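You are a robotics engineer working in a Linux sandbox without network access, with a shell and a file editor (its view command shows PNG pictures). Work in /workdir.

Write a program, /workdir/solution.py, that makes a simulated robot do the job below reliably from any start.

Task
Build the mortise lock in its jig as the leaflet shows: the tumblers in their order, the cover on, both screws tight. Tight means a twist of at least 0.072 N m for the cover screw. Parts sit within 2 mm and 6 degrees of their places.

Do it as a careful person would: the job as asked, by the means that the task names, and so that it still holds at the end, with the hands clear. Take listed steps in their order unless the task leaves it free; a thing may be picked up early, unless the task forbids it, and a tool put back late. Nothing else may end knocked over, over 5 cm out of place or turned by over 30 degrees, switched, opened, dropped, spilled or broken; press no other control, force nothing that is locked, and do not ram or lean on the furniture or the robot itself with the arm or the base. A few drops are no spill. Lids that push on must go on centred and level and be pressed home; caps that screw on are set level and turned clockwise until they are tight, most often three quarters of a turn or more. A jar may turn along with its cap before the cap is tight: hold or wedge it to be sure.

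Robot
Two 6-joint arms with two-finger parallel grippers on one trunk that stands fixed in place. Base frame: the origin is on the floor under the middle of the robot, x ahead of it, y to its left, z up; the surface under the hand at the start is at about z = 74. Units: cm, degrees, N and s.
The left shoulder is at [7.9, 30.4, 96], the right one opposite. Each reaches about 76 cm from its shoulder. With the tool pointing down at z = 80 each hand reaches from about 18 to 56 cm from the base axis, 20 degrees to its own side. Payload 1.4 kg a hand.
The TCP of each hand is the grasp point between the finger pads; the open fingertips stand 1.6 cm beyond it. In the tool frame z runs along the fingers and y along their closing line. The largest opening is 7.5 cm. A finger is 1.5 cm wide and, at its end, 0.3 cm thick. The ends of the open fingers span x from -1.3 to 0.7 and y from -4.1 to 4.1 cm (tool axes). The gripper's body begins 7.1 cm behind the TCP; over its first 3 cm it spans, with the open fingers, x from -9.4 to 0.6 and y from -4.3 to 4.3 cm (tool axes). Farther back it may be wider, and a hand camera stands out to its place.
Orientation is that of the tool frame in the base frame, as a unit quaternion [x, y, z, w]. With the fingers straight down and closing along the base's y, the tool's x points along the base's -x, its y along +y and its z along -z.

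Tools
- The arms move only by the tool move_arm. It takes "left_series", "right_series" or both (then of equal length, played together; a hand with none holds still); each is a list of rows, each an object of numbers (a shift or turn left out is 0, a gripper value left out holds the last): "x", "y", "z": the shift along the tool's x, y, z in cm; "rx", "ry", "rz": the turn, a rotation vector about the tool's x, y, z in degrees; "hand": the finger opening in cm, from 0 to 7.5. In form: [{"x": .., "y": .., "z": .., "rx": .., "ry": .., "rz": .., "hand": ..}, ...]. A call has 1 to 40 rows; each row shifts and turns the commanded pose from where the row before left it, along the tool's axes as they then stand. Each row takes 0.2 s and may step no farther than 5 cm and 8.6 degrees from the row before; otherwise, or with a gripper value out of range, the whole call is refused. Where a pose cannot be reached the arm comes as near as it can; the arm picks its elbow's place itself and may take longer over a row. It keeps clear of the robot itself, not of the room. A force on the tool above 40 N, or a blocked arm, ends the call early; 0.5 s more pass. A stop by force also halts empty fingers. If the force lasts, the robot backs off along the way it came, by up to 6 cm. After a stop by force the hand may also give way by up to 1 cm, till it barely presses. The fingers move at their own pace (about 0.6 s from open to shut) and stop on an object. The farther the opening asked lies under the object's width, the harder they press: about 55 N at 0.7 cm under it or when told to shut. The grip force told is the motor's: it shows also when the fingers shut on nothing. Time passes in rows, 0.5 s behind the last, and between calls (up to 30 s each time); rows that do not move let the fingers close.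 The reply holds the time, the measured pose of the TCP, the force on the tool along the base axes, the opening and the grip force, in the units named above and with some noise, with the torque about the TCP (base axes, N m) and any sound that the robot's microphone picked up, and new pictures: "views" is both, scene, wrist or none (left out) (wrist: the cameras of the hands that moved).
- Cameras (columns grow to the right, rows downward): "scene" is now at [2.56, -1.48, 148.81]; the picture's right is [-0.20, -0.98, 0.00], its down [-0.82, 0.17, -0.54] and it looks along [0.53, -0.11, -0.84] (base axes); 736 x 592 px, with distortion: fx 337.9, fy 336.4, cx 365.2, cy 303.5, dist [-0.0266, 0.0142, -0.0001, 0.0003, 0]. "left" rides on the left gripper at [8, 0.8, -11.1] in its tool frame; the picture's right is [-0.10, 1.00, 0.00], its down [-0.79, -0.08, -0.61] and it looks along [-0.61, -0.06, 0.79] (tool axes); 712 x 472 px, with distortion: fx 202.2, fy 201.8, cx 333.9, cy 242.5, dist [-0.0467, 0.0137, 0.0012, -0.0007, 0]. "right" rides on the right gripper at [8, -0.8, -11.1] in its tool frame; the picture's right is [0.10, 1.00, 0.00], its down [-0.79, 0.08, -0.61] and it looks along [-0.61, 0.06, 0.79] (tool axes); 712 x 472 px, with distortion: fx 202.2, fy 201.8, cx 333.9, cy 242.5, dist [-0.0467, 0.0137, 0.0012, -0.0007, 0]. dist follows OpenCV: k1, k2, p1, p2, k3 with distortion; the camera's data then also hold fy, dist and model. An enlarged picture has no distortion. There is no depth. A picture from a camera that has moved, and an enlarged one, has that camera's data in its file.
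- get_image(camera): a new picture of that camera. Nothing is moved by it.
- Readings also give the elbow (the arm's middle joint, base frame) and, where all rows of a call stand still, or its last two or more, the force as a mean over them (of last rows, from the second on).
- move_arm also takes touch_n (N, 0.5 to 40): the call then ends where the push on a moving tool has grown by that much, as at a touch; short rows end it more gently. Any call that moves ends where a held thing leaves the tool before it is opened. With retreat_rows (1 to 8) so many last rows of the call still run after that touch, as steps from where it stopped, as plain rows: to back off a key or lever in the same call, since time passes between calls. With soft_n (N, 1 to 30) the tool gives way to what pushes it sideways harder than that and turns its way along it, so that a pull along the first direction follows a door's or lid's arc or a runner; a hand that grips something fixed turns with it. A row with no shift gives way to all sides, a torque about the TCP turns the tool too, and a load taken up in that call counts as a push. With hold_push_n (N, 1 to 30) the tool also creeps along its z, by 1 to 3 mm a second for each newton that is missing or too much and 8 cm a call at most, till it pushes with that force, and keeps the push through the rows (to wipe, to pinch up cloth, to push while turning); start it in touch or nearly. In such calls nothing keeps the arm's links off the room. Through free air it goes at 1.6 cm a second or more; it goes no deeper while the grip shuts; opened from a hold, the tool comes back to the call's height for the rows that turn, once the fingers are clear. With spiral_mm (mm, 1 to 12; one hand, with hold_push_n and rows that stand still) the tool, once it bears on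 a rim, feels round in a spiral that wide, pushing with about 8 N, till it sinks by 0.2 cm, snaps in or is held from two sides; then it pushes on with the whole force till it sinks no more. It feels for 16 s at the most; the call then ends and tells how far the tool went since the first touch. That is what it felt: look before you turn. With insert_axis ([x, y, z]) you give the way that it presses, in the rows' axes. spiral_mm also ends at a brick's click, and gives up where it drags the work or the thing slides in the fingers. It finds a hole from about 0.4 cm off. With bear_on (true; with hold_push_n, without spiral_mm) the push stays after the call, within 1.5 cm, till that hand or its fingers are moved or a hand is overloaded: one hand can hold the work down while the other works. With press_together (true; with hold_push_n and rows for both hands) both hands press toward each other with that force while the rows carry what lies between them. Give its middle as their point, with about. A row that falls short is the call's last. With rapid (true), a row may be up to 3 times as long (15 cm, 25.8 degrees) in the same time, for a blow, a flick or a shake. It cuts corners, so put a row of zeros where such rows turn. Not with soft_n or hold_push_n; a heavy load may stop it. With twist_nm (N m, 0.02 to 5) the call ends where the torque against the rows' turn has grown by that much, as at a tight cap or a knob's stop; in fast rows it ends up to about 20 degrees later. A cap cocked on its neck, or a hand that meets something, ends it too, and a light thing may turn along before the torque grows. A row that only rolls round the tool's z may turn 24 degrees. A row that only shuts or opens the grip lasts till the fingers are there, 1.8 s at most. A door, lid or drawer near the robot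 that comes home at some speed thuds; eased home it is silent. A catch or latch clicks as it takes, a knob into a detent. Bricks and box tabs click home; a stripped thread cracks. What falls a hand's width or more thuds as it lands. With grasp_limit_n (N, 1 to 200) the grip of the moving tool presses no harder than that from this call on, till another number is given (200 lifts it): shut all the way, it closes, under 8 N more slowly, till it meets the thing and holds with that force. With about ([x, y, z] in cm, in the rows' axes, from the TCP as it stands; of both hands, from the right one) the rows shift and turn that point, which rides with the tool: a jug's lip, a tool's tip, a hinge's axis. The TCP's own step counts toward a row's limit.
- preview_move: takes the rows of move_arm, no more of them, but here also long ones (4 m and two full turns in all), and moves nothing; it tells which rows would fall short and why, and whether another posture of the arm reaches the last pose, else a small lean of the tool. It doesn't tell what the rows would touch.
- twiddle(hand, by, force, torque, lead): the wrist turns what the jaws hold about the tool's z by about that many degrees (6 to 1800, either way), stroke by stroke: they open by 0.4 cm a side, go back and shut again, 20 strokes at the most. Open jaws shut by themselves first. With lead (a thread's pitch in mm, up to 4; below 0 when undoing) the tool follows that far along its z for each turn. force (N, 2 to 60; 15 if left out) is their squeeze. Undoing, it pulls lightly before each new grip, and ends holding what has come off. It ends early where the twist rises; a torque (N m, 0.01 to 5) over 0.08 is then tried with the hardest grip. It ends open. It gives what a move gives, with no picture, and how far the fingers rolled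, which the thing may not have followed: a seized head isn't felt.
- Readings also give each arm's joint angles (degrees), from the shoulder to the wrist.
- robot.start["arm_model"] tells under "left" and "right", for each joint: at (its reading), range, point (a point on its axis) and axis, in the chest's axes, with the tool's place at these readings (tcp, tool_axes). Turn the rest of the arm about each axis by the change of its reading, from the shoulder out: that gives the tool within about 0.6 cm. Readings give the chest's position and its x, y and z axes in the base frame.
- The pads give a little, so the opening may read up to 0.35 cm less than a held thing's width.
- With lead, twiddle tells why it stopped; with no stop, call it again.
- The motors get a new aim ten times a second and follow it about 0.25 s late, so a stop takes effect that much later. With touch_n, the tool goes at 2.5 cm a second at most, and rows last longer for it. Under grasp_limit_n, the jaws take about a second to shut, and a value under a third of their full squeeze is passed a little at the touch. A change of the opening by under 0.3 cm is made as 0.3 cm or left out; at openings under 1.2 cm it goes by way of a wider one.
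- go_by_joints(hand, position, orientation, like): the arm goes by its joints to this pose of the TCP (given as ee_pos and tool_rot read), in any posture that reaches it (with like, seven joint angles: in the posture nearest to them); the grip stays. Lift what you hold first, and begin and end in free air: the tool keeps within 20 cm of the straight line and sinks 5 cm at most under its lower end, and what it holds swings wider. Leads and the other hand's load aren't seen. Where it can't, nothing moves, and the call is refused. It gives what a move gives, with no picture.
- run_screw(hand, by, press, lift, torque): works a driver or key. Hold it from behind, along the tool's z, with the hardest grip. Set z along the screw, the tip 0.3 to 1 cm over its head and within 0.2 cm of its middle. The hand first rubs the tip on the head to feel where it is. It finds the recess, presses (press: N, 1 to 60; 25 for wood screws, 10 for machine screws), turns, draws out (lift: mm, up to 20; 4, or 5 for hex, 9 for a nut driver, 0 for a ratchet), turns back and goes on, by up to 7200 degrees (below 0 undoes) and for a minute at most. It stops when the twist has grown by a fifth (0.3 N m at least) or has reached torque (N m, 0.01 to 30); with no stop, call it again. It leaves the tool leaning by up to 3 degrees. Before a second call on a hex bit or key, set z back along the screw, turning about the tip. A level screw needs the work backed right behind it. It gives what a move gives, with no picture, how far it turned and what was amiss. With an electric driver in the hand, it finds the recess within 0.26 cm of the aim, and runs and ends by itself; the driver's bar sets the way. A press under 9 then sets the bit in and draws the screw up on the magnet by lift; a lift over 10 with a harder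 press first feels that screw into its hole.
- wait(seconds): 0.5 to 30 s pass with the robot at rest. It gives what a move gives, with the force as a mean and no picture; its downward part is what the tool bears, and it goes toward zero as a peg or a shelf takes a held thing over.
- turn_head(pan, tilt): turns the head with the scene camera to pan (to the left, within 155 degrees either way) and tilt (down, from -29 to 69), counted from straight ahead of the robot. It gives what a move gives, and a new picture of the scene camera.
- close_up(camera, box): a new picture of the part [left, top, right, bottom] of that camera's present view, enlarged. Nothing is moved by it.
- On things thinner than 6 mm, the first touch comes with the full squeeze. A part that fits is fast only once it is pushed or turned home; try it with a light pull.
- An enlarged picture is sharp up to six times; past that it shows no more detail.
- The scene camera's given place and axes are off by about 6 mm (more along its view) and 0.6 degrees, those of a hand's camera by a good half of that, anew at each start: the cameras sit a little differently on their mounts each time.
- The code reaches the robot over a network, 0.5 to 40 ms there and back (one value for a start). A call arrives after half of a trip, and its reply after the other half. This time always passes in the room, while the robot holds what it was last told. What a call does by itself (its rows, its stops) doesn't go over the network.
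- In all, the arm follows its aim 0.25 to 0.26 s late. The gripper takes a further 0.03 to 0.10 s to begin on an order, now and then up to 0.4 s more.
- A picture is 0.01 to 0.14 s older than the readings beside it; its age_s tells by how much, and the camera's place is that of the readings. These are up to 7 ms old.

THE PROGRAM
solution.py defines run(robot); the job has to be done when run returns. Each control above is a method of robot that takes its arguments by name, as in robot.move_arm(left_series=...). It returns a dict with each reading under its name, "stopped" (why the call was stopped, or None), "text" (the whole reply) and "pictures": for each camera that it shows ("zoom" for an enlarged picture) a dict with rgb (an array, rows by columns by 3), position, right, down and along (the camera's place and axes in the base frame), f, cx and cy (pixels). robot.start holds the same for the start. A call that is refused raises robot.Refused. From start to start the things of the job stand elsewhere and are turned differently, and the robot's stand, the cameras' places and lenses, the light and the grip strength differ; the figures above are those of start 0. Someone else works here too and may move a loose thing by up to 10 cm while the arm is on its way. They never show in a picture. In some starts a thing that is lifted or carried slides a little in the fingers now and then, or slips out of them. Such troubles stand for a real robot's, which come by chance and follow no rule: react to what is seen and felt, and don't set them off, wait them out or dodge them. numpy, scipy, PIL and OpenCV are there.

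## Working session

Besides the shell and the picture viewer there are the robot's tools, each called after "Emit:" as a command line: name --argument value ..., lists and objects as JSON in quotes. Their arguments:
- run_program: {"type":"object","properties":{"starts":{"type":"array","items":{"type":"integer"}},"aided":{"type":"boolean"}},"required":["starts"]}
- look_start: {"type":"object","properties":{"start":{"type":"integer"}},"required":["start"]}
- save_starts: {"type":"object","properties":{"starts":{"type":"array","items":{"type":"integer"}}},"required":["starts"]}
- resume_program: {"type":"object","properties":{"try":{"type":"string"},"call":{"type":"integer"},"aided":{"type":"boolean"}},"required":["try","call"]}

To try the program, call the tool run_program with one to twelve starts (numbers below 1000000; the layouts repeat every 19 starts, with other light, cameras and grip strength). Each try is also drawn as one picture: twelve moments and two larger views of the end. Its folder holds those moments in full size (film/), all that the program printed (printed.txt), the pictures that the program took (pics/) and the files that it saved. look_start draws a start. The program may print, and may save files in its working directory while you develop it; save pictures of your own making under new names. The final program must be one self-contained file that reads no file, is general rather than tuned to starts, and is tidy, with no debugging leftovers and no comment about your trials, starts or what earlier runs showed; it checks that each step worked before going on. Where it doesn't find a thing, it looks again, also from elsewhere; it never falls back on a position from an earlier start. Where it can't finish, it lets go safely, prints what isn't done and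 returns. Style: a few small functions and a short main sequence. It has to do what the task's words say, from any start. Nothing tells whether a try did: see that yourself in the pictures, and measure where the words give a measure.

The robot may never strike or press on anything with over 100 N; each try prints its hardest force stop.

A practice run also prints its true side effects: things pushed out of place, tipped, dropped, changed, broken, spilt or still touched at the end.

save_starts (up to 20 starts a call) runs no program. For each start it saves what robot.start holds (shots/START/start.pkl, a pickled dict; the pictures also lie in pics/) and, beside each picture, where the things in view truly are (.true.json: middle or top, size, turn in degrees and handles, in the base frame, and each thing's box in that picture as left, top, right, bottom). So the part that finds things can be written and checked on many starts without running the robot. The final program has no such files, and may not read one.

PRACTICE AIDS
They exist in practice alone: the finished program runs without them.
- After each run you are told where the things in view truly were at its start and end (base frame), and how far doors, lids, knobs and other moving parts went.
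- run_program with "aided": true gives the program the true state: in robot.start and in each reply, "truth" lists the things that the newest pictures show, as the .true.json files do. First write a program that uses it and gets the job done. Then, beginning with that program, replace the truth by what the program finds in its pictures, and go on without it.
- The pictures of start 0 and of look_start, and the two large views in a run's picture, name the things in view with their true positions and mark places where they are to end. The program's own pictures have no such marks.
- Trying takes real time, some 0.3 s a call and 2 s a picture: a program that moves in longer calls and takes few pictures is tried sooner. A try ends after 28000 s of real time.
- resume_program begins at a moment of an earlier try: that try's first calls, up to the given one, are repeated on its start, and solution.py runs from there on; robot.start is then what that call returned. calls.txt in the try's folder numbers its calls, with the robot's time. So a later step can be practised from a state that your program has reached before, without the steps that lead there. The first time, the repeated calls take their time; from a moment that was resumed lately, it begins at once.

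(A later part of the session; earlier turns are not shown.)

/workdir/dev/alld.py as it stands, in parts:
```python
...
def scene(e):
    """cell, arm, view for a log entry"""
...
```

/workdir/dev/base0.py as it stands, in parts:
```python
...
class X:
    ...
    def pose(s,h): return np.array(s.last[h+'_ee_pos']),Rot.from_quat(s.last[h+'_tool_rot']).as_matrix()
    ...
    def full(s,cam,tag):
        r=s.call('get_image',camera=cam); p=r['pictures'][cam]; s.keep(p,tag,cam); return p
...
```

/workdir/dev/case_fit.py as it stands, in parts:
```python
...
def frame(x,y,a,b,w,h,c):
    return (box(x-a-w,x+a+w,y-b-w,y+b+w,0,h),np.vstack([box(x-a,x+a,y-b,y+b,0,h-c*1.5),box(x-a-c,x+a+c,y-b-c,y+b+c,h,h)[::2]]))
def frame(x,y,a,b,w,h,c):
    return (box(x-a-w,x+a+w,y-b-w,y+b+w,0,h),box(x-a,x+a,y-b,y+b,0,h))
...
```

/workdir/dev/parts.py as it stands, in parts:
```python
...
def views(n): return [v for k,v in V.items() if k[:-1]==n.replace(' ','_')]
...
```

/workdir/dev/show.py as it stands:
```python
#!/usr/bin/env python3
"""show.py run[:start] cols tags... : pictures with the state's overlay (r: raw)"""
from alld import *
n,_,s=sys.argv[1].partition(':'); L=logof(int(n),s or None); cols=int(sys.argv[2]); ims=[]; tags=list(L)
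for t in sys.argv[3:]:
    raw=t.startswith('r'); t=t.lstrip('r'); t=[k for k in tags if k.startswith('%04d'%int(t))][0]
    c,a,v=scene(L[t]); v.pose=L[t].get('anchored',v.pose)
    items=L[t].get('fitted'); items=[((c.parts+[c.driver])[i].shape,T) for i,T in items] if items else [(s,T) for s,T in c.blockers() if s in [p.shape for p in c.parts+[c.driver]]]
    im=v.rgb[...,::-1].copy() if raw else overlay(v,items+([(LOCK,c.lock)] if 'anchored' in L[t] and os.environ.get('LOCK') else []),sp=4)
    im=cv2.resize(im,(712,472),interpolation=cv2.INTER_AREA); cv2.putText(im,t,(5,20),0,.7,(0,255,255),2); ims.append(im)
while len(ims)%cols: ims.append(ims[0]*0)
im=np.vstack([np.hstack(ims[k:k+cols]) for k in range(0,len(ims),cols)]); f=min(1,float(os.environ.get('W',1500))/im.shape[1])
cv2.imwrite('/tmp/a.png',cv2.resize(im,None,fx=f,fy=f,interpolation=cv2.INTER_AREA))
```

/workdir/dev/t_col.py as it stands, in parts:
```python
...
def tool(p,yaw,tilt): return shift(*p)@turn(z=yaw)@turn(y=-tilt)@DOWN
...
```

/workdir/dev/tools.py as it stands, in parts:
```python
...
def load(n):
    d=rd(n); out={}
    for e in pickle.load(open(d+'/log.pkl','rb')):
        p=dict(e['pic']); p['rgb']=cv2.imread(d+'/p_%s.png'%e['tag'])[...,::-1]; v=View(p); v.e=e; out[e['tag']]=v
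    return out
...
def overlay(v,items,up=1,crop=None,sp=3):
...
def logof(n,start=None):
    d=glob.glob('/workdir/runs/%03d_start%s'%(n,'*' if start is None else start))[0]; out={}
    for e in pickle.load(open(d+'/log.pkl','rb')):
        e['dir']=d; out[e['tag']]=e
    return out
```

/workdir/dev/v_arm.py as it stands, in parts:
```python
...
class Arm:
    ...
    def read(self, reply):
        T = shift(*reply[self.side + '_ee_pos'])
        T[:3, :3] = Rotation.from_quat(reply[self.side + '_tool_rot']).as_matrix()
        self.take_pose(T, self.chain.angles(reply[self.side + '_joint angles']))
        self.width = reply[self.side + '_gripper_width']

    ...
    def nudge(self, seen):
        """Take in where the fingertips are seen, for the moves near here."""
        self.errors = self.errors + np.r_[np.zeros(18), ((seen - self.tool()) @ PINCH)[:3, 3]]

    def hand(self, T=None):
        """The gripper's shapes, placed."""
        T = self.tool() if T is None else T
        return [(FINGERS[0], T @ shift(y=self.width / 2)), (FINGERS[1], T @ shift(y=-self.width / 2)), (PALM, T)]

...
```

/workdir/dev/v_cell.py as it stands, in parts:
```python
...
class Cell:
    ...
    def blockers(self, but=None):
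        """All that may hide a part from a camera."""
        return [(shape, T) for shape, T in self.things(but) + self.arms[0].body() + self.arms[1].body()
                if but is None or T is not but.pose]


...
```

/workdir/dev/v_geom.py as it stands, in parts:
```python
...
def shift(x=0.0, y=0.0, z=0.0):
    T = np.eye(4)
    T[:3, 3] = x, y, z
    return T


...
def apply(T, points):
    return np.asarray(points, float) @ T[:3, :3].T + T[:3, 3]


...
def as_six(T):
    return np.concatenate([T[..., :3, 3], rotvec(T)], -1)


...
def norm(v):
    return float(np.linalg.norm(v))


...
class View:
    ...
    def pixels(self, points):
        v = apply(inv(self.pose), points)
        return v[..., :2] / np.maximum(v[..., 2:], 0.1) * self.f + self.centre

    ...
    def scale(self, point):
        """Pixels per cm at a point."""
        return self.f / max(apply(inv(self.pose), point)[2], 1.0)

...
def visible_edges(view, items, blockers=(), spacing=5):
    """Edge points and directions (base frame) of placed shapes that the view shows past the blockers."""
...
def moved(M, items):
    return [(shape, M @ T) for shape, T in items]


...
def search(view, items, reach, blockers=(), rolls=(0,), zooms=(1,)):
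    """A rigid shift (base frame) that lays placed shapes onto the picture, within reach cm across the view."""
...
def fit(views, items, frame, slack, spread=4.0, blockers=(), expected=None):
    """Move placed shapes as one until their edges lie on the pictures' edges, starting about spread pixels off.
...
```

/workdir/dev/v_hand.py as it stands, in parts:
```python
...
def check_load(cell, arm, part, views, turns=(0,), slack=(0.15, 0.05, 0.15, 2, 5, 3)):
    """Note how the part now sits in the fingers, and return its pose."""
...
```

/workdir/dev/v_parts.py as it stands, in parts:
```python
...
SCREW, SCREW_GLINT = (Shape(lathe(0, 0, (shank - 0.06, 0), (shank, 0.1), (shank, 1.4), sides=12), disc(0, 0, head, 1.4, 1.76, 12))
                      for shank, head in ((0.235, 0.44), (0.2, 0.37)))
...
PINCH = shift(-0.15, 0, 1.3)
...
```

View /tmp/a.png

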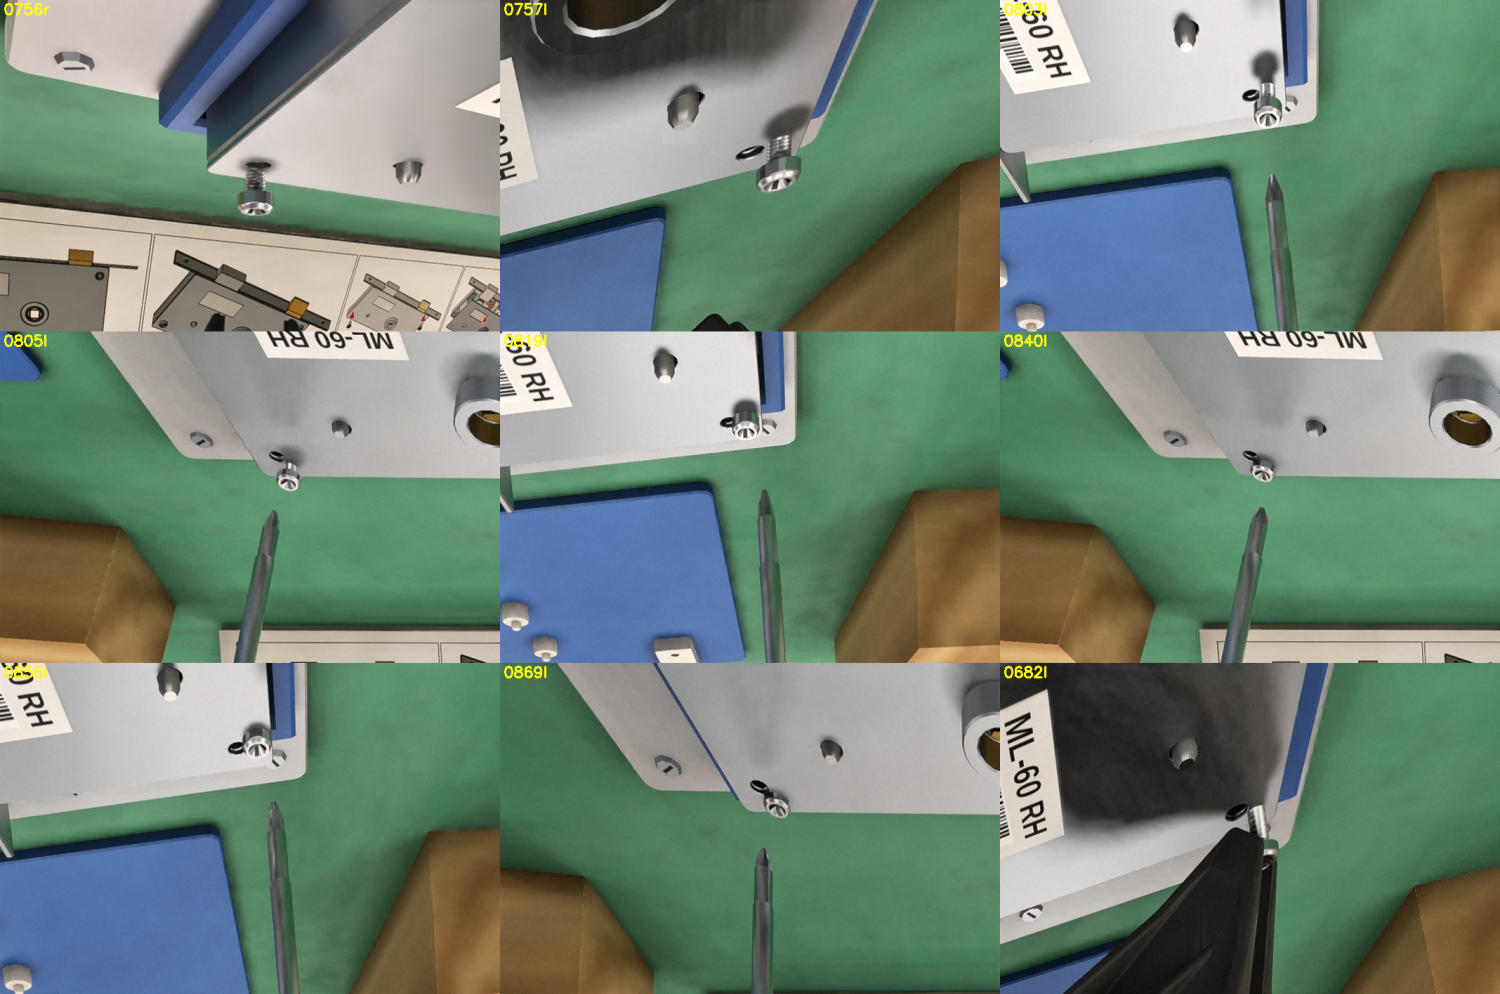

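```bash
cd /workdir/dev; ./lg 056_start126 xxx | sed -n '/^738 /,/^757 =====/p' | grep -v "^left_\|^right_\|^chest" | cut -c1-150; ./show.py 056:126 3 747 748 751 752 756 757
```

```text
738 grip 0 .78 58.0
740 refine 0740r q .70 [.03 . -.06 -2.81 -1.92 4.52]
743 post_observer h-110 t60 [-3. 24. 10.] own [-14. -6. 1.]
744 lock 0744r q .67 [-.11 -.03 -.09 .36 -.63 .56]
745 lock 0745l q .83 [-.01 .15 -.12 .14 -. -.15]
745 refine 0744r,0745l q .76 [. .02 -.01 1.57 -2.09 -.46]
746 settle 22,10,40
747 lock 0747r q .66 [.04 .09 .01 .16 -.71 .14]
748 lock 0748l q .80 [-.12 .01 -. -.15 .32 -.18]
748 refine 0747r,0748l q .76 [-.02 -.02 -. -.4 .66 -.19]
749 settle 12,4,48
751 lock 0751r q .69 [.1 -.05 .08 .34 -.19 .31]
752 lock 0752l q .77 [-.14 -.06 .05 .02 -.08 .06]
752 refine 0751r,0752l q .78 [-.08 -.03 -. -.3 . .13]
752 seated True [.01 .01 .13 -.1 -.42 .58]
752 seated True c [.01 .01 .13 -.1 -.42 .58]
754 grip 1.38 1.37 .1
756 lock 0756r q .71 [-.19 -.08 -.19 .07 -.44 -.08]
757 lock 0757l q .74 [-.17 -.06 .04 -.12 -.74 .06]
757 refine 0756r,0757l q .50 [.05 .07 -.04 -.82 .99 -.78]
757 noted True [.06 .04 -.04 -.33 1.24 -.78]
757 ===== driver
```

View /tmp/a.png

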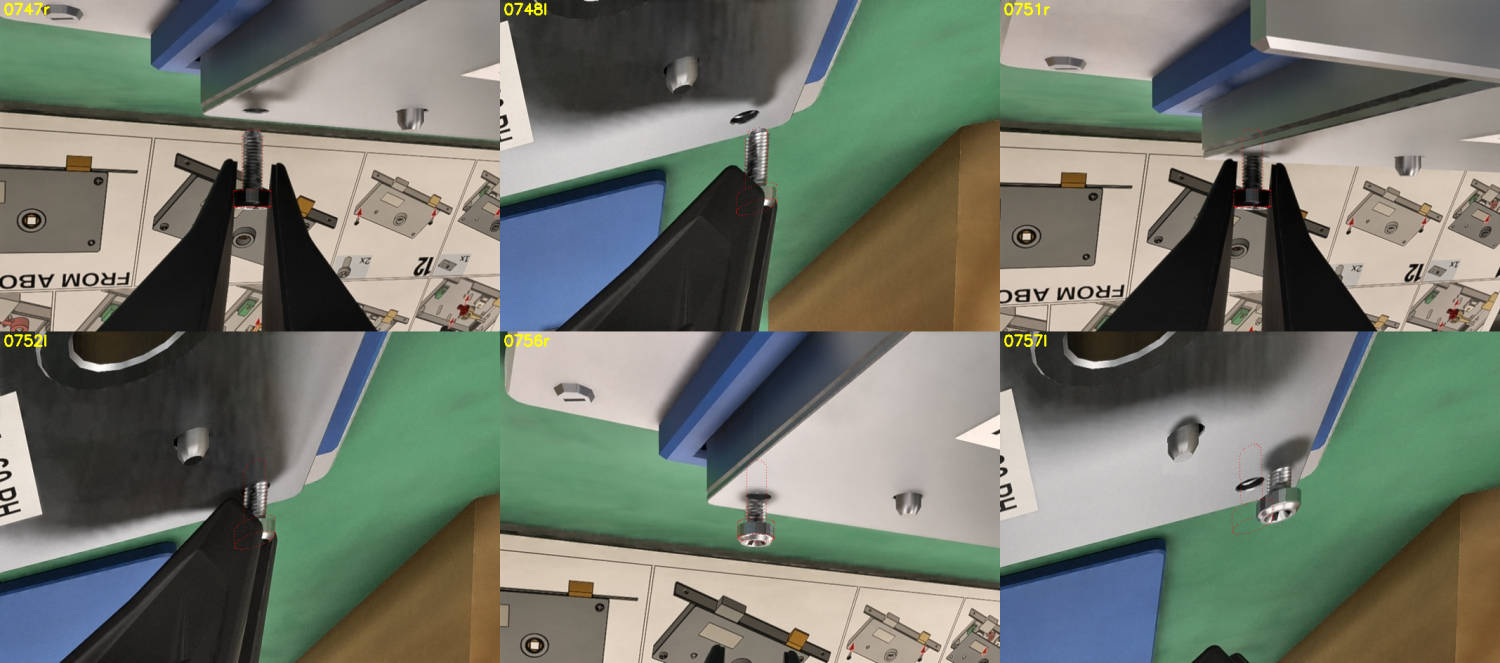

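```bash
cd /workdir/dev; sed -n '95,392p' v_geom.py
```

```text
        for k, j in enumerate(others):
            if i < j and h.equations[i, :3] @ h.equations[j, :3] < 0.9999:
                ends.append(np.delete(corners, k))
                normals.append((h.equations[i, :3], h.equations[j, :3]))
    return np.unique(h.equations.round(6), axis=0), np.array(ends), np.array(normals)


def ray_span(planes, points, eye):
    """The stretch of each sight line, from the point (0) to the eye (1), that lies inside a convex piece."""
    height = points @ planes[:, :3].T + planes[:, 3]
    slope = planes[:, :3] @ eye + planes[:, 3] - height
    t = -height / np.where(np.abs(slope) < 1e-9, 1e-9, slope)
    return np.where(slope < 0, t, 0).max(1).clip(0), np.where(slope >= 0, t, 1).min(1).clip(None, 1)


class Shape:
    """A rigid thing. Each piece is a cloud of corner points, or a tuple of such a cloud and the holes in it.

    colours names each piece's colour; the last name also goes for the remaining pieces.
    """

    def __init__(self, *pieces, colours='grey'):
        self.colours = (colours.split() + colours.split()[-1:] * len(pieces))[:len(pieces)]
        self.pieces, self.clouds = [], []
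        corners, ends, normals, hollow = [], [], [], []
        for piece in pieces:
            clouds = piece if isinstance(piece, tuple) else (piece,)
            self.clouds.append(clouds)
            self.pieces.append([])
            for k, cloud in enumerate(clouds):
                planes, e, n = hull(cloud)
                self.pieces[-1].append(planes)
                ends.append(e + sum(map(len, corners)))
                normals.append(n)
                hollow += [k > 0] * len(e)
                corners.append(cloud)
        self.corners, self.ends, self.normals = np.vstack(corners), np.vstack(ends), np.vstack(normals)
        self.hollow = np.array(hollow)
        self.crease = (self.normals[:, 0] * self.normals[:, 1]).sum(1) < 0.85
        self.points = np.insert(self.corners, 3, 0, 1)  # the corners as balls without size
        self.middle = (self.corners.min(0) + self.corners.max(0)) / 2
        self.radius = np.linalg.norm(self.corners - self.middle, axis=1).max()

    @cached_property
    def bases(self):
        """The directions that may point down when the shape has come to rest: its -z, then those after a tumble."""
        solids, faces = [clouds[0] for clouds in self.clouds], hull(self.corners)[0]
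        centre = np.average([cloud.mean(0) for cloud in solids], 0, [ConvexHull(cloud).volume for cloud in solids])
        heights = -(faces[:, :3] @ centre + faces[:, 3])
        stable = ((centre + heights[:, None] * faces[:, :3]) @ faces[:, :3].T + faces[:, 3]).max(1) < 0.002
        bases = [(0, 0, -1)]
        for k in np.argsort(heights):
            if stable[k] and heights[k] < 2.6 * heights.min() and (np.array(bases) @ faces[k, :3]).max() < 0.8:
                bases.append(faces[k, :3])
        return np.array(bases, float)

    def hides(self, points, eye, slack=0.03):
        """Which points (in the shape's frame) the shape hides from the eye; the eye's own housing does not count."""
        hidden = np.zeros(len(points), bool)
        sight = eye - points
        reach = np.linalg.norm(sight, axis=1)
        sight /= reach[:, None]
        for (body, *holes), (cloud, *_) in zip(self.pieces, self.clouds):
            middle = cloud.mean(0)
            near = np.linalg.norm(np.cross(middle - points, sight), axis=1) < np.linalg.norm(cloud - middle, axis=1).max()
            i = np.flatnonzero(near & ~hidden)
            if len(i):
                a, b = ray_span(body, points[i], eye)
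                inside = (b - a).clip(0) * (b < 1)
                for hole in holes:
                    c, d = ray_span(hole, points[i], eye)
                    inside -= (np.minimum(b, d) - np.maximum(a, c)).clip(0)
                hidden[i] = (inside * reach[i] > 0.001) & (b * reach[i] > slack)
        return hidden

    def gaps(self, points, reach):
        """At least how far points (in the shape's frame) are from the shape, up to reach; negative inside it."""
        gap = np.full(len(points), float(reach))
        near = np.flatnonzero(np.linalg.norm(points - self.middle, axis=1) < self.radius + reach)
        for (planes, *_), (cloud, *_) in zip(self.pieces, self.clouds):
            i = near[((points[near] > cloud.min(0) - reach) & (points[near] < cloud.max(0) + reach)).all(1)]
            gap[i] = np.minimum(gap[i], (points[i] @ planes[:, :3].T + planes[:, 3]).max(1))
        return gap

    def samples(self, eye, spacing):
        """Places on the edges that face the eye: corner numbers and the fraction between them."""
        a, b = self.corners[self.ends[:, 0]], self.corners[self.ends[:, 1]]
        facing = np.einsum('ekj,ej->ek', self.normals, eye - a) > 0
        shown = np.where(self.hollow, self.crease, (facing[:, 0] != facing[:, 1]) | self.crease & facing[:, 0])
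        total = np.r_[0, np.cumsum(np.linalg.norm(b - a, axis=1) * shown)]
        along = np.arange(spacing / 2, total[-1], spacing)
        e = np.searchsorted(total, along) - 1
        return self.ends[e], ((along - total[e]) / (total[e + 1] - total[e]))[:, None]

    def edges(self, eye, spacing):
        """Visible edge points and their directions."""
        ends, t = self.samples(eye, spacing)
        a, b = self.corners[ends[:, 0]], self.corners[ends[:, 1]]
        points = a + t * (b - a)
        seen = ~self.hides(points, eye)
        return points[seen], ((b - a) / np.linalg.norm(b - a, axis=1)[:, None])[seen]


def clearance(items, balls, reach=3.0):
    """For each set of balls (x, y, z, radius), its least gap to the placed shapes, up to reach."""
    flat = balls.reshape(-1, 4)
    gap = np.full(len(flat), reach)
    for (shape, T), chosen in product(items, (flat[:, 3] < 0.5, flat[:, 3] >= 0.5)):
        radii = flat[chosen, 3]
        gap[chosen] = np.minimum(gap[chosen], shape.gaps(apply(inv(T), flat[chosen, :3]), reach + radii.max(initial=0)) - radii)
    return gap.reshape(balls.shape[:-1]).min(-1)


# ---------------------------------------------------------------- pictures and edge fitting

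# log(red / green) and log(blue / green) of the colours on the bench
HUES = dict(mat=(-0.49, -0.25), blue=(-0.4, 0.47), grey=(0, 0), green=(-1.0, -0.62), red=(0.9, -0.1), gold=(0.15, -0.6))


class View:
    """An undistorted picture with its camera's pose."""

    def __init__(self, picture, pose=None):
        self.rgb = np.ascontiguousarray(picture['rgb'])
        self.f, self.centre = picture['f'], np.array([picture['cx'], picture['cy']])
        self.size = np.array(self.rgb.shape[1::-1])
        self.pose = camera_pose(picture) if pose is None else pose

    @cached_property
    def smooth(self):
        return cv2.GaussianBlur(np.sqrt(self.rgb.astype(np.float32) + 12) * 16, (0, 0), 0.9)

    @cached_property
    def colours(self):
        """A mask for each colour's name. Glare passes for gold too, and grey takes in all from black to white."""
        rgb = cv2.GaussianBlur(self.rgb, (0, 0), 0.8)
        log, light = np.log(rgb + np.float32(8)), rgb.max(2)
        u, v = log[..., 0] - log[..., 1], log[..., 2] - log[..., 1]
        nearest = np.argmin([(u - a) ** 2 + (v - b) ** 2 for a, b in HUES.values()], 0)
        masks = {name: nearest == k for k, name in enumerate(HUES)}
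        grey = masks['grey'] | (light < 28) & (nearest < 2)
        return dict(masks, grey=grey, black=grey & (light < 85), dark=grey & (light < 150), steel=grey & (light > 70),
                    white=grey & (light > 130), gold=masks['gold'] | grey & (light > 200) & (v < -0.12), ground=nearest < 2)

    def pixels(self, points):
        v = apply(inv(self.pose), points)
        return v[..., :2] / np.maximum(v[..., 2:], 0.1) * self.f + self.centre

    def sight(self, pixels):
        flat = (np.asarray(pixels, float) - self.centre) / self.f
        return np.concatenate([flat, np.ones_like(flat[..., :1])], -1) @ self.pose[:3, :3].T

    def on_level(self, pixels, z):
        ray = self.sight(pixels)
        return self.pose[:3, 3] + ray * (z - self.pose[2, 3]) / ray[..., 2:]

    def holds(self, pixels, margin=3):
        return ((pixels > margin) & (pixels < self.size - 1 - margin)).all(-1)

    def scale(self, point):
        """Pixels per cm at a point."""
        return self.f / max(apply(inv(self.pose), point)[2], 1.0)

    def steps(self, pixels, normals, reach):
        """Strength of the colour step at each whole offset along the normals."""
        offsets = np.arange(-reach - 1, reach + 2)
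        line = pixels[:, None] + offsets[None, :, None] * normals[:, None]
        across = normals[:, None, ::-1] * [1, -1]
        profile = sum(cv2.remap(self.smooth, (line + k * across).astype(np.float32), None, cv2.INTER_LINEAR,
                                borderMode=cv2.BORDER_REPLICATE) for k in (-2, 0, 2)) / 3
        return np.linalg.norm(profile[:, 2:] - profile[:, :-2], axis=2) / 2


def camera_pose(picture):
    T = shift(*picture['position'])
    T[:3, :3] = Rotation.from_matrix(np.c_[picture['right'], picture['down'], picture['along']]).as_matrix()
    return T


def image_normals(view, points, directions):
    pixels = view.pixels(points)
    tangent = view.pixels(points + 0.01 * directions) - pixels
    return pixels, tangent[:, ::-1] * [1, -1] / (np.linalg.norm(tangent, axis=1)[:, None] + 1e-9)


def edge_candidates(view, pixels, normals, reach, keep=5):
    """Offsets and strengths of the clearest picture edges across each model edge point."""
    step = view.steps(pixels, normals, reach)
    left, mid, right = step[:, :-2], step[:, 1:-1], step[:, 2:]
    offset = np.arange(1 - reach, reach) + (0.5 * (right - left) / np.maximum(2 * mid - left - right, 1e-6)).clip(-1, 1)
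    strength = ((mid >= left) & (mid > right)) * mid ** 2 / (mid ** 2 + 25) * mid ** 0.25 / 2
    best = np.argsort(-strength, axis=1)[:, :keep]
    return np.take_along_axis(offset, best, 1), np.take_along_axis(strength, best, 1)


def visible_edges(view, items, blockers=(), spacing=5):
    """Edge points and directions (base frame) of placed shapes that the view shows past the blockers."""
    eye, points, directions = view.pose[:3, 3], [], []
    for shape, T in items:
        P, D = shape.edges(apply(inv(T), eye), spacing / view.scale(apply(T, shape.middle)))
        P, D = apply(T, P), D @ T[:3, :3].T
        seen = view.holds(view.pixels(P))
        for other, U in [*items, *blockers]:
            if other is not shape or U is not T:
                seen[seen] = ~other.hides(apply(inv(U), P[seen]), apply(inv(U), eye))
        points.append(P[seen])
        directions.append(D[seen])
    return np.vstack(points), np.vstack(directions)


def moved(M, items):
    return [(shape, M @ T) for shape, T in items]


def edge_field(view, shrink):
    """Direction of the picture's edges, as doubled angles weighted by a saturating strength."""
    small = cv2.resize(view.smooth, None, fx=1 / shrink, fy=1 / shrink, interpolation=cv2.INTER_AREA)
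    gx, gy = cv2.Sobel(small, -1, 1, 0) / 8, cv2.Sobel(small, -1, 0, 1) / 8
    xx, yy, xy = (gx * gx).sum(2), (gy * gy).sum(2), (gx * gy).sum(2)
    return cv2.GaussianBlur(np.dstack([xx - yy, 2 * xy]) / (xx + yy + 30)[..., None], (0, 0), 0.8)


def slide_match(field, shrink, pixels, normals, reach):
    """The best shift (pixels) of edge points over an edge field, and how well they then agree."""
    spots = np.round((pixels + 0.5) / shrink - 0.5).astype(int)
    low, r = spots.min(0), int(reach / shrink) + 1
    width, height = spots.max(0) - low + 1
    stamp = np.zeros((height, width, 2), np.float32)
    np.add.at(stamp, (spots[:, 1] - low[1], spots[:, 0] - low[0]),
              np.c_[normals[:, 0] ** 2 - normals[:, 1] ** 2, 2 * normals[:, 0] * normals[:, 1]])
    area = cv2.warpAffine(field, np.array([[1.0, 0, r - low[0]], [0, 1, r - low[1]]]), (width + 2 * r, height + 2 * r),
                          flags=cv2.INTER_NEAREST)
    _, best, _, at = cv2.minMaxLoc(cv2.matchTemplate(area, stamp, cv2.TM_CCORR))
    return (np.array(at) - r) * shrink, best / len(pixels)


def search(view, items, reach, blockers=(), rolls=(0,), zooms=(1,)):
    """A rigid shift (base frame) that lays placed shapes onto the picture, within reach cm across the view."""
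    P, D = visible_edges(view, items, blockers, 4)
    if len(P) < 12:
        return np.eye(4)
    middle, eye = P.mean(0), view.pose[:3, 3]
    scale, sight = view.scale(middle), (middle - eye) / norm(middle - eye)
    shrink = int(np.clip(round(scale / 22), 2, 4))
    field, best = edge_field(view, shrink), (-1, None)
    for roll in rolls:
        for zoom in zooms:
            M = shift(*(eye + (middle - eye) / zoom)) @ turn(*(sight * roll)) @ shift(*-middle)
            offset, score = slide_match(field, shrink, *image_normals(view, apply(M, P), D @ M[:3, :3].T), reach * scale)
            best = max(best, (score, shift(*view.pose[:3, :2] @ offset / scale / zoom) @ M), key=lambda b: b[0])
    return best[1]


def fit(views, items, frame, slack, spread=4.0, blockers=(), expected=None):
    """Move placed shapes as one until their edges lie on the pictures' edges, starting about spread pixels off.

    slack is how far (three shifts, three turns, along the axes of frame) they may be from where they are
    expected. Returns the move (base frame) and how well their edges are found (0 to 1).
    """
    M, stiffness = np.eye(4), np.diag(1 / np.square(slack))
    expected = frame if expected is None else expected
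    for wide, narrow in (spread, spread / 2), (spread / 2, 1.2), (1.5, 1.0):
        F, J, offset, strength = M @ frame, [], [], []
        for view in views:
            P, D = visible_edges(view, moved(M, items), blockers)
            if len(P):
                pixels, normals = image_normals(view, P, D)
                G = np.stack([((view.pixels(P + axis * 1e-3) - pixels) * normals).sum(1) * 1e3 for axis in F[:3, :3].T], 1)
                J.append(np.c_[G, np.radians(np.cross(apply(inv(F), P), G))])
                o, s = edge_candidates(view, pixels, normals, int(2.5 * wide + 3))
                offset.append(o)
                strength.append(s)
        if sum(map(len, J)) < 12:
            return M, 0.0
        J, offset, strength, x = np.vstack(J), np.vstack(offset), np.vstack(strength), np.zeros(6)
        pull = stiffness @ as_six(inv(expected) @ F)
        for sigma in np.geomspace(wide, narrow, 14):
            like = strength * np.exp(-0.5 * ((offset - (J @ x)[:, None]) / sigma) ** 2)
            total = like.sum(1)
            w = total / (total + 0.35) / (1 + sigma) ** 2
            A = J.T @ (J * w[:, None]) + stiffness
            x = np.linalg.solve(A, J.T @ (w * (like * offset).sum(1) / (total + 1e-9)) - pull)
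        M = F @ as_pose(x) @ inv(frame)
    return M, float(np.mean(total / (total + 0.1)))


def locate(views, items, frame, slack, blockers, reach, turns=(np.eye(4),), spread=5, **scope):
    """Like fit, but tried also from the best matches within reach cm, for each of some turns about the frame's origin."""
    turns = [shift(*frame[:3, 3]) @ rotation @ shift(*-frame[:3, 3]) for rotation in turns]
    starts = [search(views[0], moved(M, items), reach, blockers, **scope) @ M for M in turns]
    if norm((starts[0] @ frame - frame)[:3, 3]) * views[0].scale(frame[:3, 3]) > spread:
        starts.insert(0, np.eye(4))
    if len(views) > 1:
        sight = (frame - views[0].pose)[:3, 3]
        starts += [shift(*sight * depth / norm(sight)) @ starts[-1] for depth in (-reach, reach)]
    fits = [fit(views, moved(M, items), M @ frame, slack, spread, blockers, frame) for M in starts]
    k = np.argmax([quality + 0.02 * (k == 0) for k, (_, quality) in enumerate(fits)])
    return fits[k][0] @ starts[k], fits[k][1]
```

```bash
cd /workdir/dev; cat > /tmp/g.py <<'E'
import re,glob,collections
Q=collections.defaultdict(list); H=collections.defaultdict(list)
for f in sorted(glob.glob('/workdir/runs/05[0-6]_start*/log.txt')):
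    L=open(f).read().split('\n'); part=None
    for i,l in enumerate(L):
        if '=====' in l: part=l.split('===== ')[1]
        if 'noted True' in l and 'refine' in L[i-1] and 'lock' in L[i-2]: Q[part].append(float(re.search(r'q ([\d.]+)',L[i-1]).group(1)))
        if ' seated ' in l and 'refine' in L[i-1]: H[part].append(float(re.search(r'q ([\d.]+)',L[i-1]).group(1)))
for k in Q: print(k,' '.join('%.0f'%(q*100) for q in sorted(Q[k])),'| held',' '.join('%.0f'%(q*100) for q in sorted(H[k])[:8]))
E
python3 /tmp/g.py; cat alld.py | tail -40; cat show.py | head -50
```

```text
left screw 76 76 77 78 81 81 81 81 81 82 83 84 | held 66 67 67 71 72 72 73 73
right screw 50 60 74 76 79 79 80 81 82 83 85 | held 62 66 67 68 68 69 69 70
from tools import *
for n in 'v_geom v_case v_parts v_chain v_arm v_scene v_kit v_cell v_hand v_drive v_job'.split():
    if os.path.exists('/workdir/dev/'+n+'.py'): exec(compile(open('/workdir/dev/'+n+'.py').read(),n,'exec'))
import tools; tools.View=View
def restore(c,s):
    c.lock,c.leaflet,c.rack=s['lock'],s['leaflet'],s['rack']; c.rests=[(Shape(x),np.eye(4)) for x in s['rests']]
    if c.rack is not None: c.driver.pose=c.rack@c.driver.seat
    for p,(T,d) in zip(c.parts+[c.driver],s['parts']): p.pose,p.done=T,d
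    for a,d in zip(c.arms,s['arms']):
        a.q,a.command,a.width,a.errors,a.eye,a.fixes=d['q'],d['command'],d['width'],d['errors'],d['eye'],d['fixes']; a.load=[((c.parts+[c.driver])[i].shape,h) for i,h in d['load']]
    if c.arms[0].fixes: c.stand=shift(*np.mean([(inv(undo)-a.chain.pose(q))[:3,3] for a in c.arms for q,undo in a.fixes],0))
def scene(e):
    """cell, arm, view for a log entry"""
    class R: start=pickle.load(open('/workdir/shots/0/start.pkl','rb'))
    if os.path.exists(e['dir']+'/start.pkl'): R.start=pickle.load(open(e['dir']+'/start.pkl','rb'))
    c=Cell(R); restore(c,e['state'])
    if 'f' not in e: return c,None,None
    v=View(dict(rgb=cv2.imread(e['dir']+'/p_%s.jpg'%e['tag'])[...,::-1],f=e['f'],cx=e['centre'][0],cy=e['centre'][1]),e['pose'])
    a=c.arms[e['tag'][-1]=='r']; a.look=lambda *x: v
    return c,a,v
#!/usr/bin/env python3
"""show.py run[:start] cols tags... : pictures with the state's overlay (r: raw)"""
from alld import *
n,_,s=sys.argv[1].partition(':'); L=logof(int(n),s or None); cols=int(sys.argv[2]); ims=[]; tags=list(L)
for t in sys.argv[3:]:
    raw=t.startswith('r'); t=t.lstrip('r'); t=[k for k in tags if k.startswith('%04d'%int(t))][0]
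    c,a,v=scene(L[t]); v.pose=L[t].get('anchored',v.pose)
    items=L[t].get('fitted'); items=[((c.parts+[c.driver])[i].shape,T) for i,T in items] if items else [(s,T) for s,T in c.blockers() if s in [p.shape for p in c.parts+[c.driver]]]
    im=v.rgb[...,::-1].copy() if raw else overlay(v,items+([(LOCK,c.lock)] if 'anchored' in L[t] and os.environ.get('LOCK') else []),sp=4)
    im=cv2.resize(im,(712,472),interpolation=cv2.INTER_AREA); cv2.putText(im,t,(5,20),0,.7,(0,255,255),2); ims.append(im)
while len(ims)%cols: ims.append(ims[0]*0)
im=np.vstack([np.hstack(ims[k:k+cols]) for k in range(0,len(ims),cols)]); f=min(1,float(os.environ.get('W',1500))/im.shape[1])
cv2.imwrite('/tmp/a.png',cv2.resize(im,None,fx=f,fy=f,interpolation=cv2.INTER_AREA))
```

```bash
cd /workdir/dev; cat > /tmp/g.py <<'E'
import re,glob,collections
Q=collections.defaultdict(list); H=collections.defaultdict(list)
for f in sorted(glob.glob('/workdir/runs/05[0-6]_start*/log.txt')):
    L=open(f).read().split('\n'); part=None; q=None
    for i,l in enumerate(L):
        if '=====' in l: part=l.split('===== ')[1]
        if ' refine ' in l and ' q ' in l: q=float(re.search(r'q ([\d.]+)',l).group(1))
        if 'noted True' in l: Q[part].append(q)
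        if ' seated ' in l and 'refine' in L[i-1]: H[part].append(q)
for k in Q: print(k,' '.join('%.0f'%(q*100) for q in sorted(Q[k])),'| held',' '.join('%.0f'%(q*100) for q in sorted(H[k])[:8]))
E
python3 /tmp/g.py
cat > t24.py <<'E'
# stereo check_load, old against new locate
from alld import *
import alld,glob,multiprocessing as mp
alld.say=lambda *a: None
old=alld.locate
def new(views, items, frame, slack, blockers, reach, turns=(np.eye(4),), spread=5, **scope):
    turns = [shift(*frame[:3, 3]) @ rotation @ shift(*-frame[:3, 3]) for rotation in turns]
    starts = [search(views[0], moved(M, items), reach, blockers, **scope) @ M for M in turns]
    if norm((starts[0] @ frame - frame)[:3, 3]) * views[0].scale(frame[:3, 3]) > spread:
        starts.insert(0, np.eye(4))
    if len(views) > 1:
        sight = (frame - views[0].pose)[:3, 3]
        starts += [shift(*sight * depth / norm(sight)) @ starts[-1] for depth in reach*np.array([-1.6,-.8,.8,1.6])]
    fits = [fit(views, moved(M, items), M @ frame, slack, spread, blockers, frame) for M in starts]
    n=[sum(len(visible_edges(v,moved(f[0]@M,items),blockers)[0]) for v in views) for f,M in zip(fits,starts)]
    k = np.argmax([max(quality + 0.02 * (k == 0)-.35,.01)*n[k] for k, (_, quality) in enumerate(fits)])
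    return fits[k][0] @ starts[k], fits[k][1]
def job(s):
    L=logof(56,s); T=list(L); out=[]
    for a,b in zip(T,T[1:]):
        ea,eb=L[a],L[b]
        if 'anchored' in ea and 'anchored' in eb and a[-1]!=b[-1] and int(b[:4])-int(a[:4])==1 and 'fitted' in eb and eb['state']['arms'][a[-1]=='r']['load']:
            res=[]
            for f in old,new:
                alld.locate=f
                _,_,va=scene(ea); c,ab,vb=scene(eb); va.pose,vb.pose=ea['anchored'],eb['anchored']; ab.nudge(vb.pose@inv(ab.eye)); arm=ab.other
                part=[p for p in c.parts if p.shape is arm.load[0][0] and not p.done][0]
                try: res.append(check_load(c,arm,part,[va,vb]))
                except Setback: res.append(np.eye(4))
            d=(res[1]-res[0])[:3,3]
            out.append((s,a,part.name,d))
    return out
with mp.Pool(8) as p: R=sum(p.map(job,'105 116 118 119 126 127 128 129'.split()),[])
print(len(R))
for r in R:
    if norm(r[3])>.08: print(*r)
E
nproc; time python3 t24.py
```

```text
switch 83 83 83 84 84 84 85 85 85 86 86 86 87 88 | held 51 60 69 71 72 72 73 73
motor 79 79 80 81 82 82 82 82 82 83 83 83 84 84 | held 60 65 65 65 65 66 66 66
latch 82 83 84 84 84 84 85 85 85 86 86 86 86 88 | held 77 78 78 78 79 80 80 80
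spring 69 70 73 74 74 76 76 77 77 78 79 81 82 83 | held 44 45 46 48 50 51 53 54
follower 58 78 80 80 81 82 82 82 82 83 83 84 85 85 | held 23 26 34 36 49 51 54 55
cam 57 81 82 84 87 87 87 88 88 88 88 88 89 90 | held 57 77 79 79 80 80 81 81
rocker 79 81 81 81 81 81 82 82 82 83 83 83 84 85 | held 49 52 73 74 78 78 78 78
deadbolt 79 81 81 82 82 83 83 83 83 83 84 84 84 84 | held 78 79 79 80 81 81 81 81
brass tumbler 80 86 87 87 87 87 88 88 88 89 89 89 89 | held 80 83 85 86 86 86 86 86
black tumbler 66 78 82 84 84 85 85 85 86 86 86 86 86 | held 66 76 78 78 78 79 81 81
steel tumbler 76 85 85 86 87 87 88 88 88 89 89 89 90 | held 76 82 82 83 84 84 84 84
cover 84 85 85 86 86 87 87 87 88 88 89 89 | held 55 79 79 80 80 80 80 80
left screw 76 76 77 78 81 81 81 81 81 82 83 84 | held 66 67 67 71 72 72 73 73
right screw 50 60 74 76 79 79 80 81 82 83 85 | held 62 66 67 68 68 69 69 70
2
600
105 0901l spring [ 0.165 -0.012  0.27 ]
105 0933l spring [ 0.299  0.005 -0.1  ]
105 1256r brass tumbler [-57.396  10.629 -79.294]
116 0231l spring [ 0.152 -0.011 -0.031]
116 0739r right screw [ 0.089  0.089 -0.021]
118 0213l spring [-0.065 -0.011  0.06 ]
126 0613l left screw [ 0.274 -0.083 -0.027]
126 0621l left screw [ 0.181 -0.075 -0.014]
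126 0674r right screw [ 0.224  0.106 -0.015]
127 0227r spring [ 0.012 -0.061  0.149]
127 0746r left screw [ 0.158 -0.049 -0.014]
127 0794r right screw [ 0.1    0.014 -0.016]
128 0210r spring [ 0.004 -0.079  0.363]
128 0643r left screw [ 0.108 -0.011  0.005]
129 0186l spring [-0.052  0.108  0.386]
129 0608r right screw [-0.072  0.177  0.084]
129 0611r right screw [ 0.021  0.169 -0.023]
129 0622r right screw [-0.145  0.404  0.01 ]
129 0628r right screw [ 0.005 -0.002  0.325]
129 0631r right screw [-0.04   0.387 -0.038]
129 0634r right screw [-0.056  0.308  0.364]
129 0647r right screw [-0.077  0.392 -0.043]
129 0656r right screw [-0.031  0.108 -0.321]
129 0666r right screw [ 0.02  -0.055  0.368]
real	6m36.342s
user	11m44.849s
sys	0m4.208s
```

```bash
cd /workdir/dev; cat > t25.py <<'E'
from alld import *
import alld
alld.say=lambda *a: None
ims=[]
for s,a,b in [('126','0744r','0745l'),('126','0747r','0748l'),('129','0622r','0623l'),('129','0631r','0632l')]:
    L=logof(56,s); ea,eb=L[a],L[b]
    _,_,va=scene(ea); c,ab,vb=scene(eb); va.pose,vb.pose=ea['anchored'],eb['anchored']; ab.nudge(vb.pose@inv(ab.eye)); arm=ab.other
    part=[p for p in c.parts if p.shape is arm.load[0][0] and not p.done][0]
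    T=eb['fitted'][0][1]; sight=(T-va.pose)[:3,3]; sight/=norm(sight)
    bl=[(sh,U) for sh,U in c.blockers() if sh is not part.shape or U is part.pose]
    print(s,a,'held',as_six(inv(PINCH)@inv(arm.tool())@T@shift(z=1.56))[:3])
    for d in np.arange(-.6,.9,.2):
        U=shift(*sight*d)@T; fr=shift(*sight*d)@arm.tool()@PINCH
        M,q=fit([va,vb],[(SCREW,U)],fr,(0.15, 0.05, 0.15, 2, 5, 3),6,bl,arm.tool()@PINCH); V=M@U
        print('  %.1f'%d,'q %.2f'%q,[len(visible_edges(v,[(SCREW,V)],bl)[0]) for v in (va,vb)],['%.2f'%fit([v],[(SCREW,V)],V,np.full(6,.001),2,bl)[1] for v in (va,vb)],'%.2f'%((V-T)[:3,3]@sight))
    for v in va,vb:
        im=overlay(v,[(SCREW,T)]+arm.hand()[:2],sp=3); x,y=v.pixels(apply(T,SCREW.middle)).astype(int); im=cv2.getRectSubPix(im,(240,240),(float(x),float(y))); ims.append(cv2.resize(im,(370,370)))
cv2.imwrite('/tmp/a.png',np.vstack([np.hstack(ims[:4]),np.hstack(ims[4:])]))
E
python3 t25.py
```

```text
126 0744r held [-0.267  0.05   0.114]
  -0.6 q 0.66 [88, 27] ['0.72', '0.46'] -0.41
  -0.4 q 0.66 [88, 27] ['0.72', '0.46'] -0.41
  -0.2 q 0.78 [87, 56] ['0.80', '0.72'] 0.00
  0.0 q 0.77 [87, 56] ['0.80', '0.72'] 0.00
  0.2 q 0.78 [87, 56] ['0.80', '0.72'] 0.00
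  0.4 q 0.56 [84, 74] ['0.77', '0.30'] 0.41
  0.6 q 0.54 [81, 79] ['0.77', '0.27'] 0.48
  0.8 q 0.52 [81, 78] ['0.77', '0.29'] 0.49
126 0747r held [-0.254  0.046  0.101]
  -0.6 q 0.73 [88, 26] ['0.77', '0.57'] -0.40
  -0.4 q 0.73 [88, 26] ['0.77', '0.57'] -0.41
  -0.2 q 0.76 [87, 54] ['0.79', '0.71'] 0.00
  0.0 q 0.76 [88, 53] ['0.79', '0.68'] -0.00
  0.2 q 0.76 [87, 54] ['0.80', '0.70'] -0.00
  0.4 q 0.54 [85, 74] ['0.77', '0.26'] 0.40
  0.6 q 0.54 [83, 77] ['0.77', '0.26'] 0.48
  0.8 q 0.52 [81, 76] ['0.74', '0.25'] 0.54
129 0622r held [ 0.17   0.011 -0.358]
  -0.6 q 0.70 [85, 11] ['0.67', '0.00'] -0.01
  -0.4 q 0.69 [84, 13] ['0.66', '0.72'] -0.01
  -0.2 q 0.69 [83, 13] ['0.66', '0.73'] -0.01
  0.0 q 0.70 [84, 11] ['0.67', '0.00'] -0.01
  0.2 q 0.69 [84, 12] ['0.66', '0.83'] -0.01
  0.4 q 0.59 [85, 36] ['0.66', '0.49'] 0.39
  0.6 q 0.60 [85, 37] ['0.66', '0.49'] 0.38
  0.8 q 0.56 [84, 40] ['0.66', '0.33'] 0.43
129 0631r held [ 0.225  0.011 -0.464]
  -0.6 q 0.84 [83, 0] ['0.82', '0.00'] -0.02
  -0.4 q 0.84 [83, 0] ['0.83', '0.00'] -0.00
  -0.2 q 0.84 [84, 0] ['0.82', '0.00'] -0.02
  0.0 q 0.83 [83, 0] ['0.83', '0.00'] -0.00
  0.2 q 0.82 [81, 8] ['0.81', '0.00'] 0.17
  0.4 q 0.82 [81, 8] ['0.81', '0.00'] 0.18
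  0.6 q 0.82 [83, 23] ['0.82', '0.82'] 0.37
  0.8 q 0.81 [83, 23] ['0.82', '0.82'] 0.37
```

View /tmp/a.png

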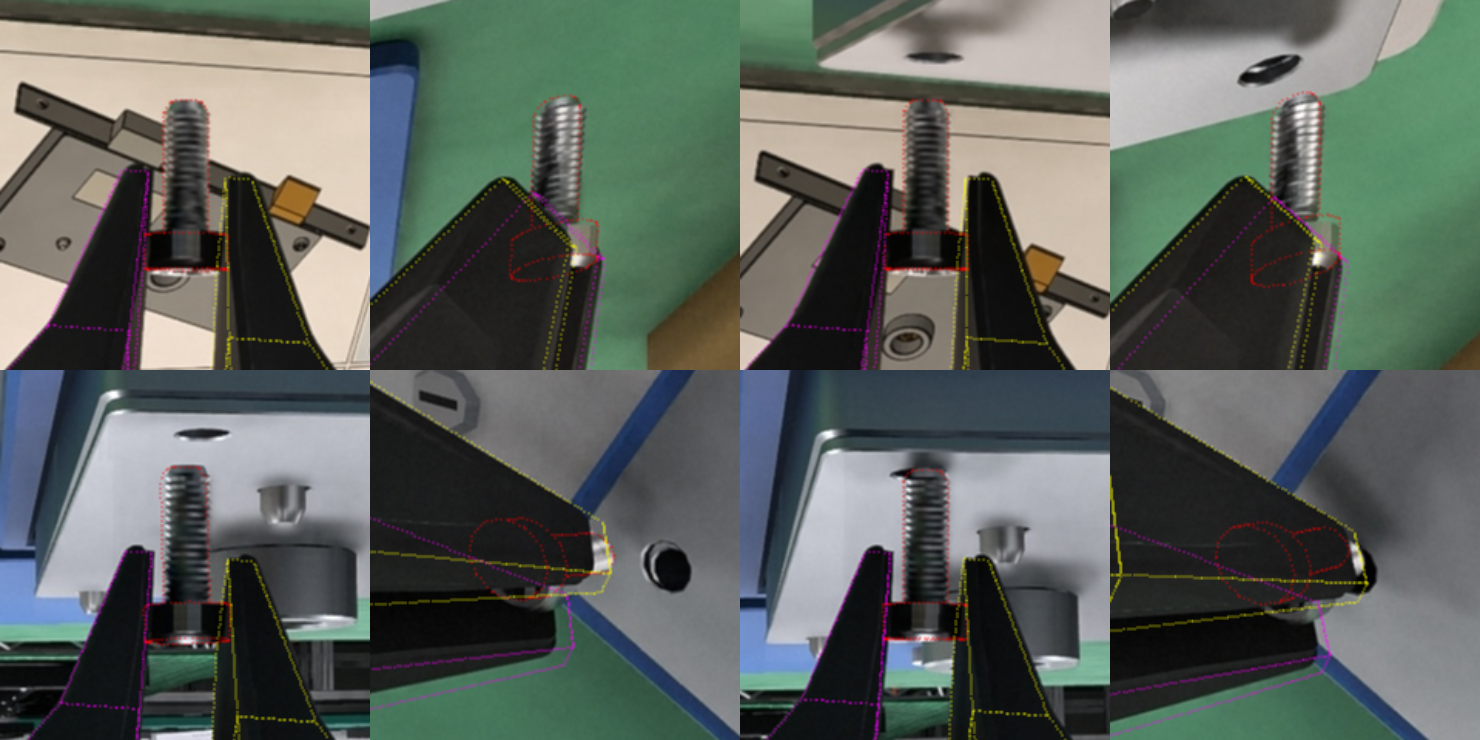

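```bash
cd /workdir/dev; sed -i "s/for s,a,b in .*/for s,a,b in [('126','0751r','0752l'),('126','0677r','0678l'),('126','0681r','0682l'),('126','0719r','0720l')]:/" t25.py; python3 t25.py | grep held;  ./lg 056_start126 xxx | sed -n '/^674 /,/^682 seat/p' | grep -v "^left_\|^right_\|^chest" | cut -c1-150
```

```text
126 0751r held [-0.201  0.055  0.033]
126 0677r held [-0.395  0.031  0.086]
126 0681r held [-0.421  0.012  0.117]
126 0719r held [-0.417  0.024  0.108]
674 lock 0674r q .81 [-.45 .05 -.1 .01 -.36 -.07]
675 lock 0675l q .80 [-.02 -.2 .28 .14 .01 -.28]
675 refine 0674r,0675l q .68 [.15 .09 -.02 -1.48 -1.83 .73]
676 settle 20,-0,34
677 lock 0677r q .62 [.21 .45 -.08 .06 -.55 .33]
678 lock 0678l q .81 [-.2 -.06 -.06 .14 .37 -.4 ]
678 refine 0677r,0678l q .82 [-.03 -.04 .01 1.79 .39 -.73]
679 settle 14,4,39
681 lock 0681r q .62 [-.03 -.1 .04 -.71 -.23 .03]
682 lock 0682l q .82 [-.24 -.07 -.07 .13 .43 -.35]
682 refine 0681r,0682l q .78 [.02 -.01 . -.44 1.84 -.38]
682 seated False [.42 .06 .73 -.2 .45 .08]
```

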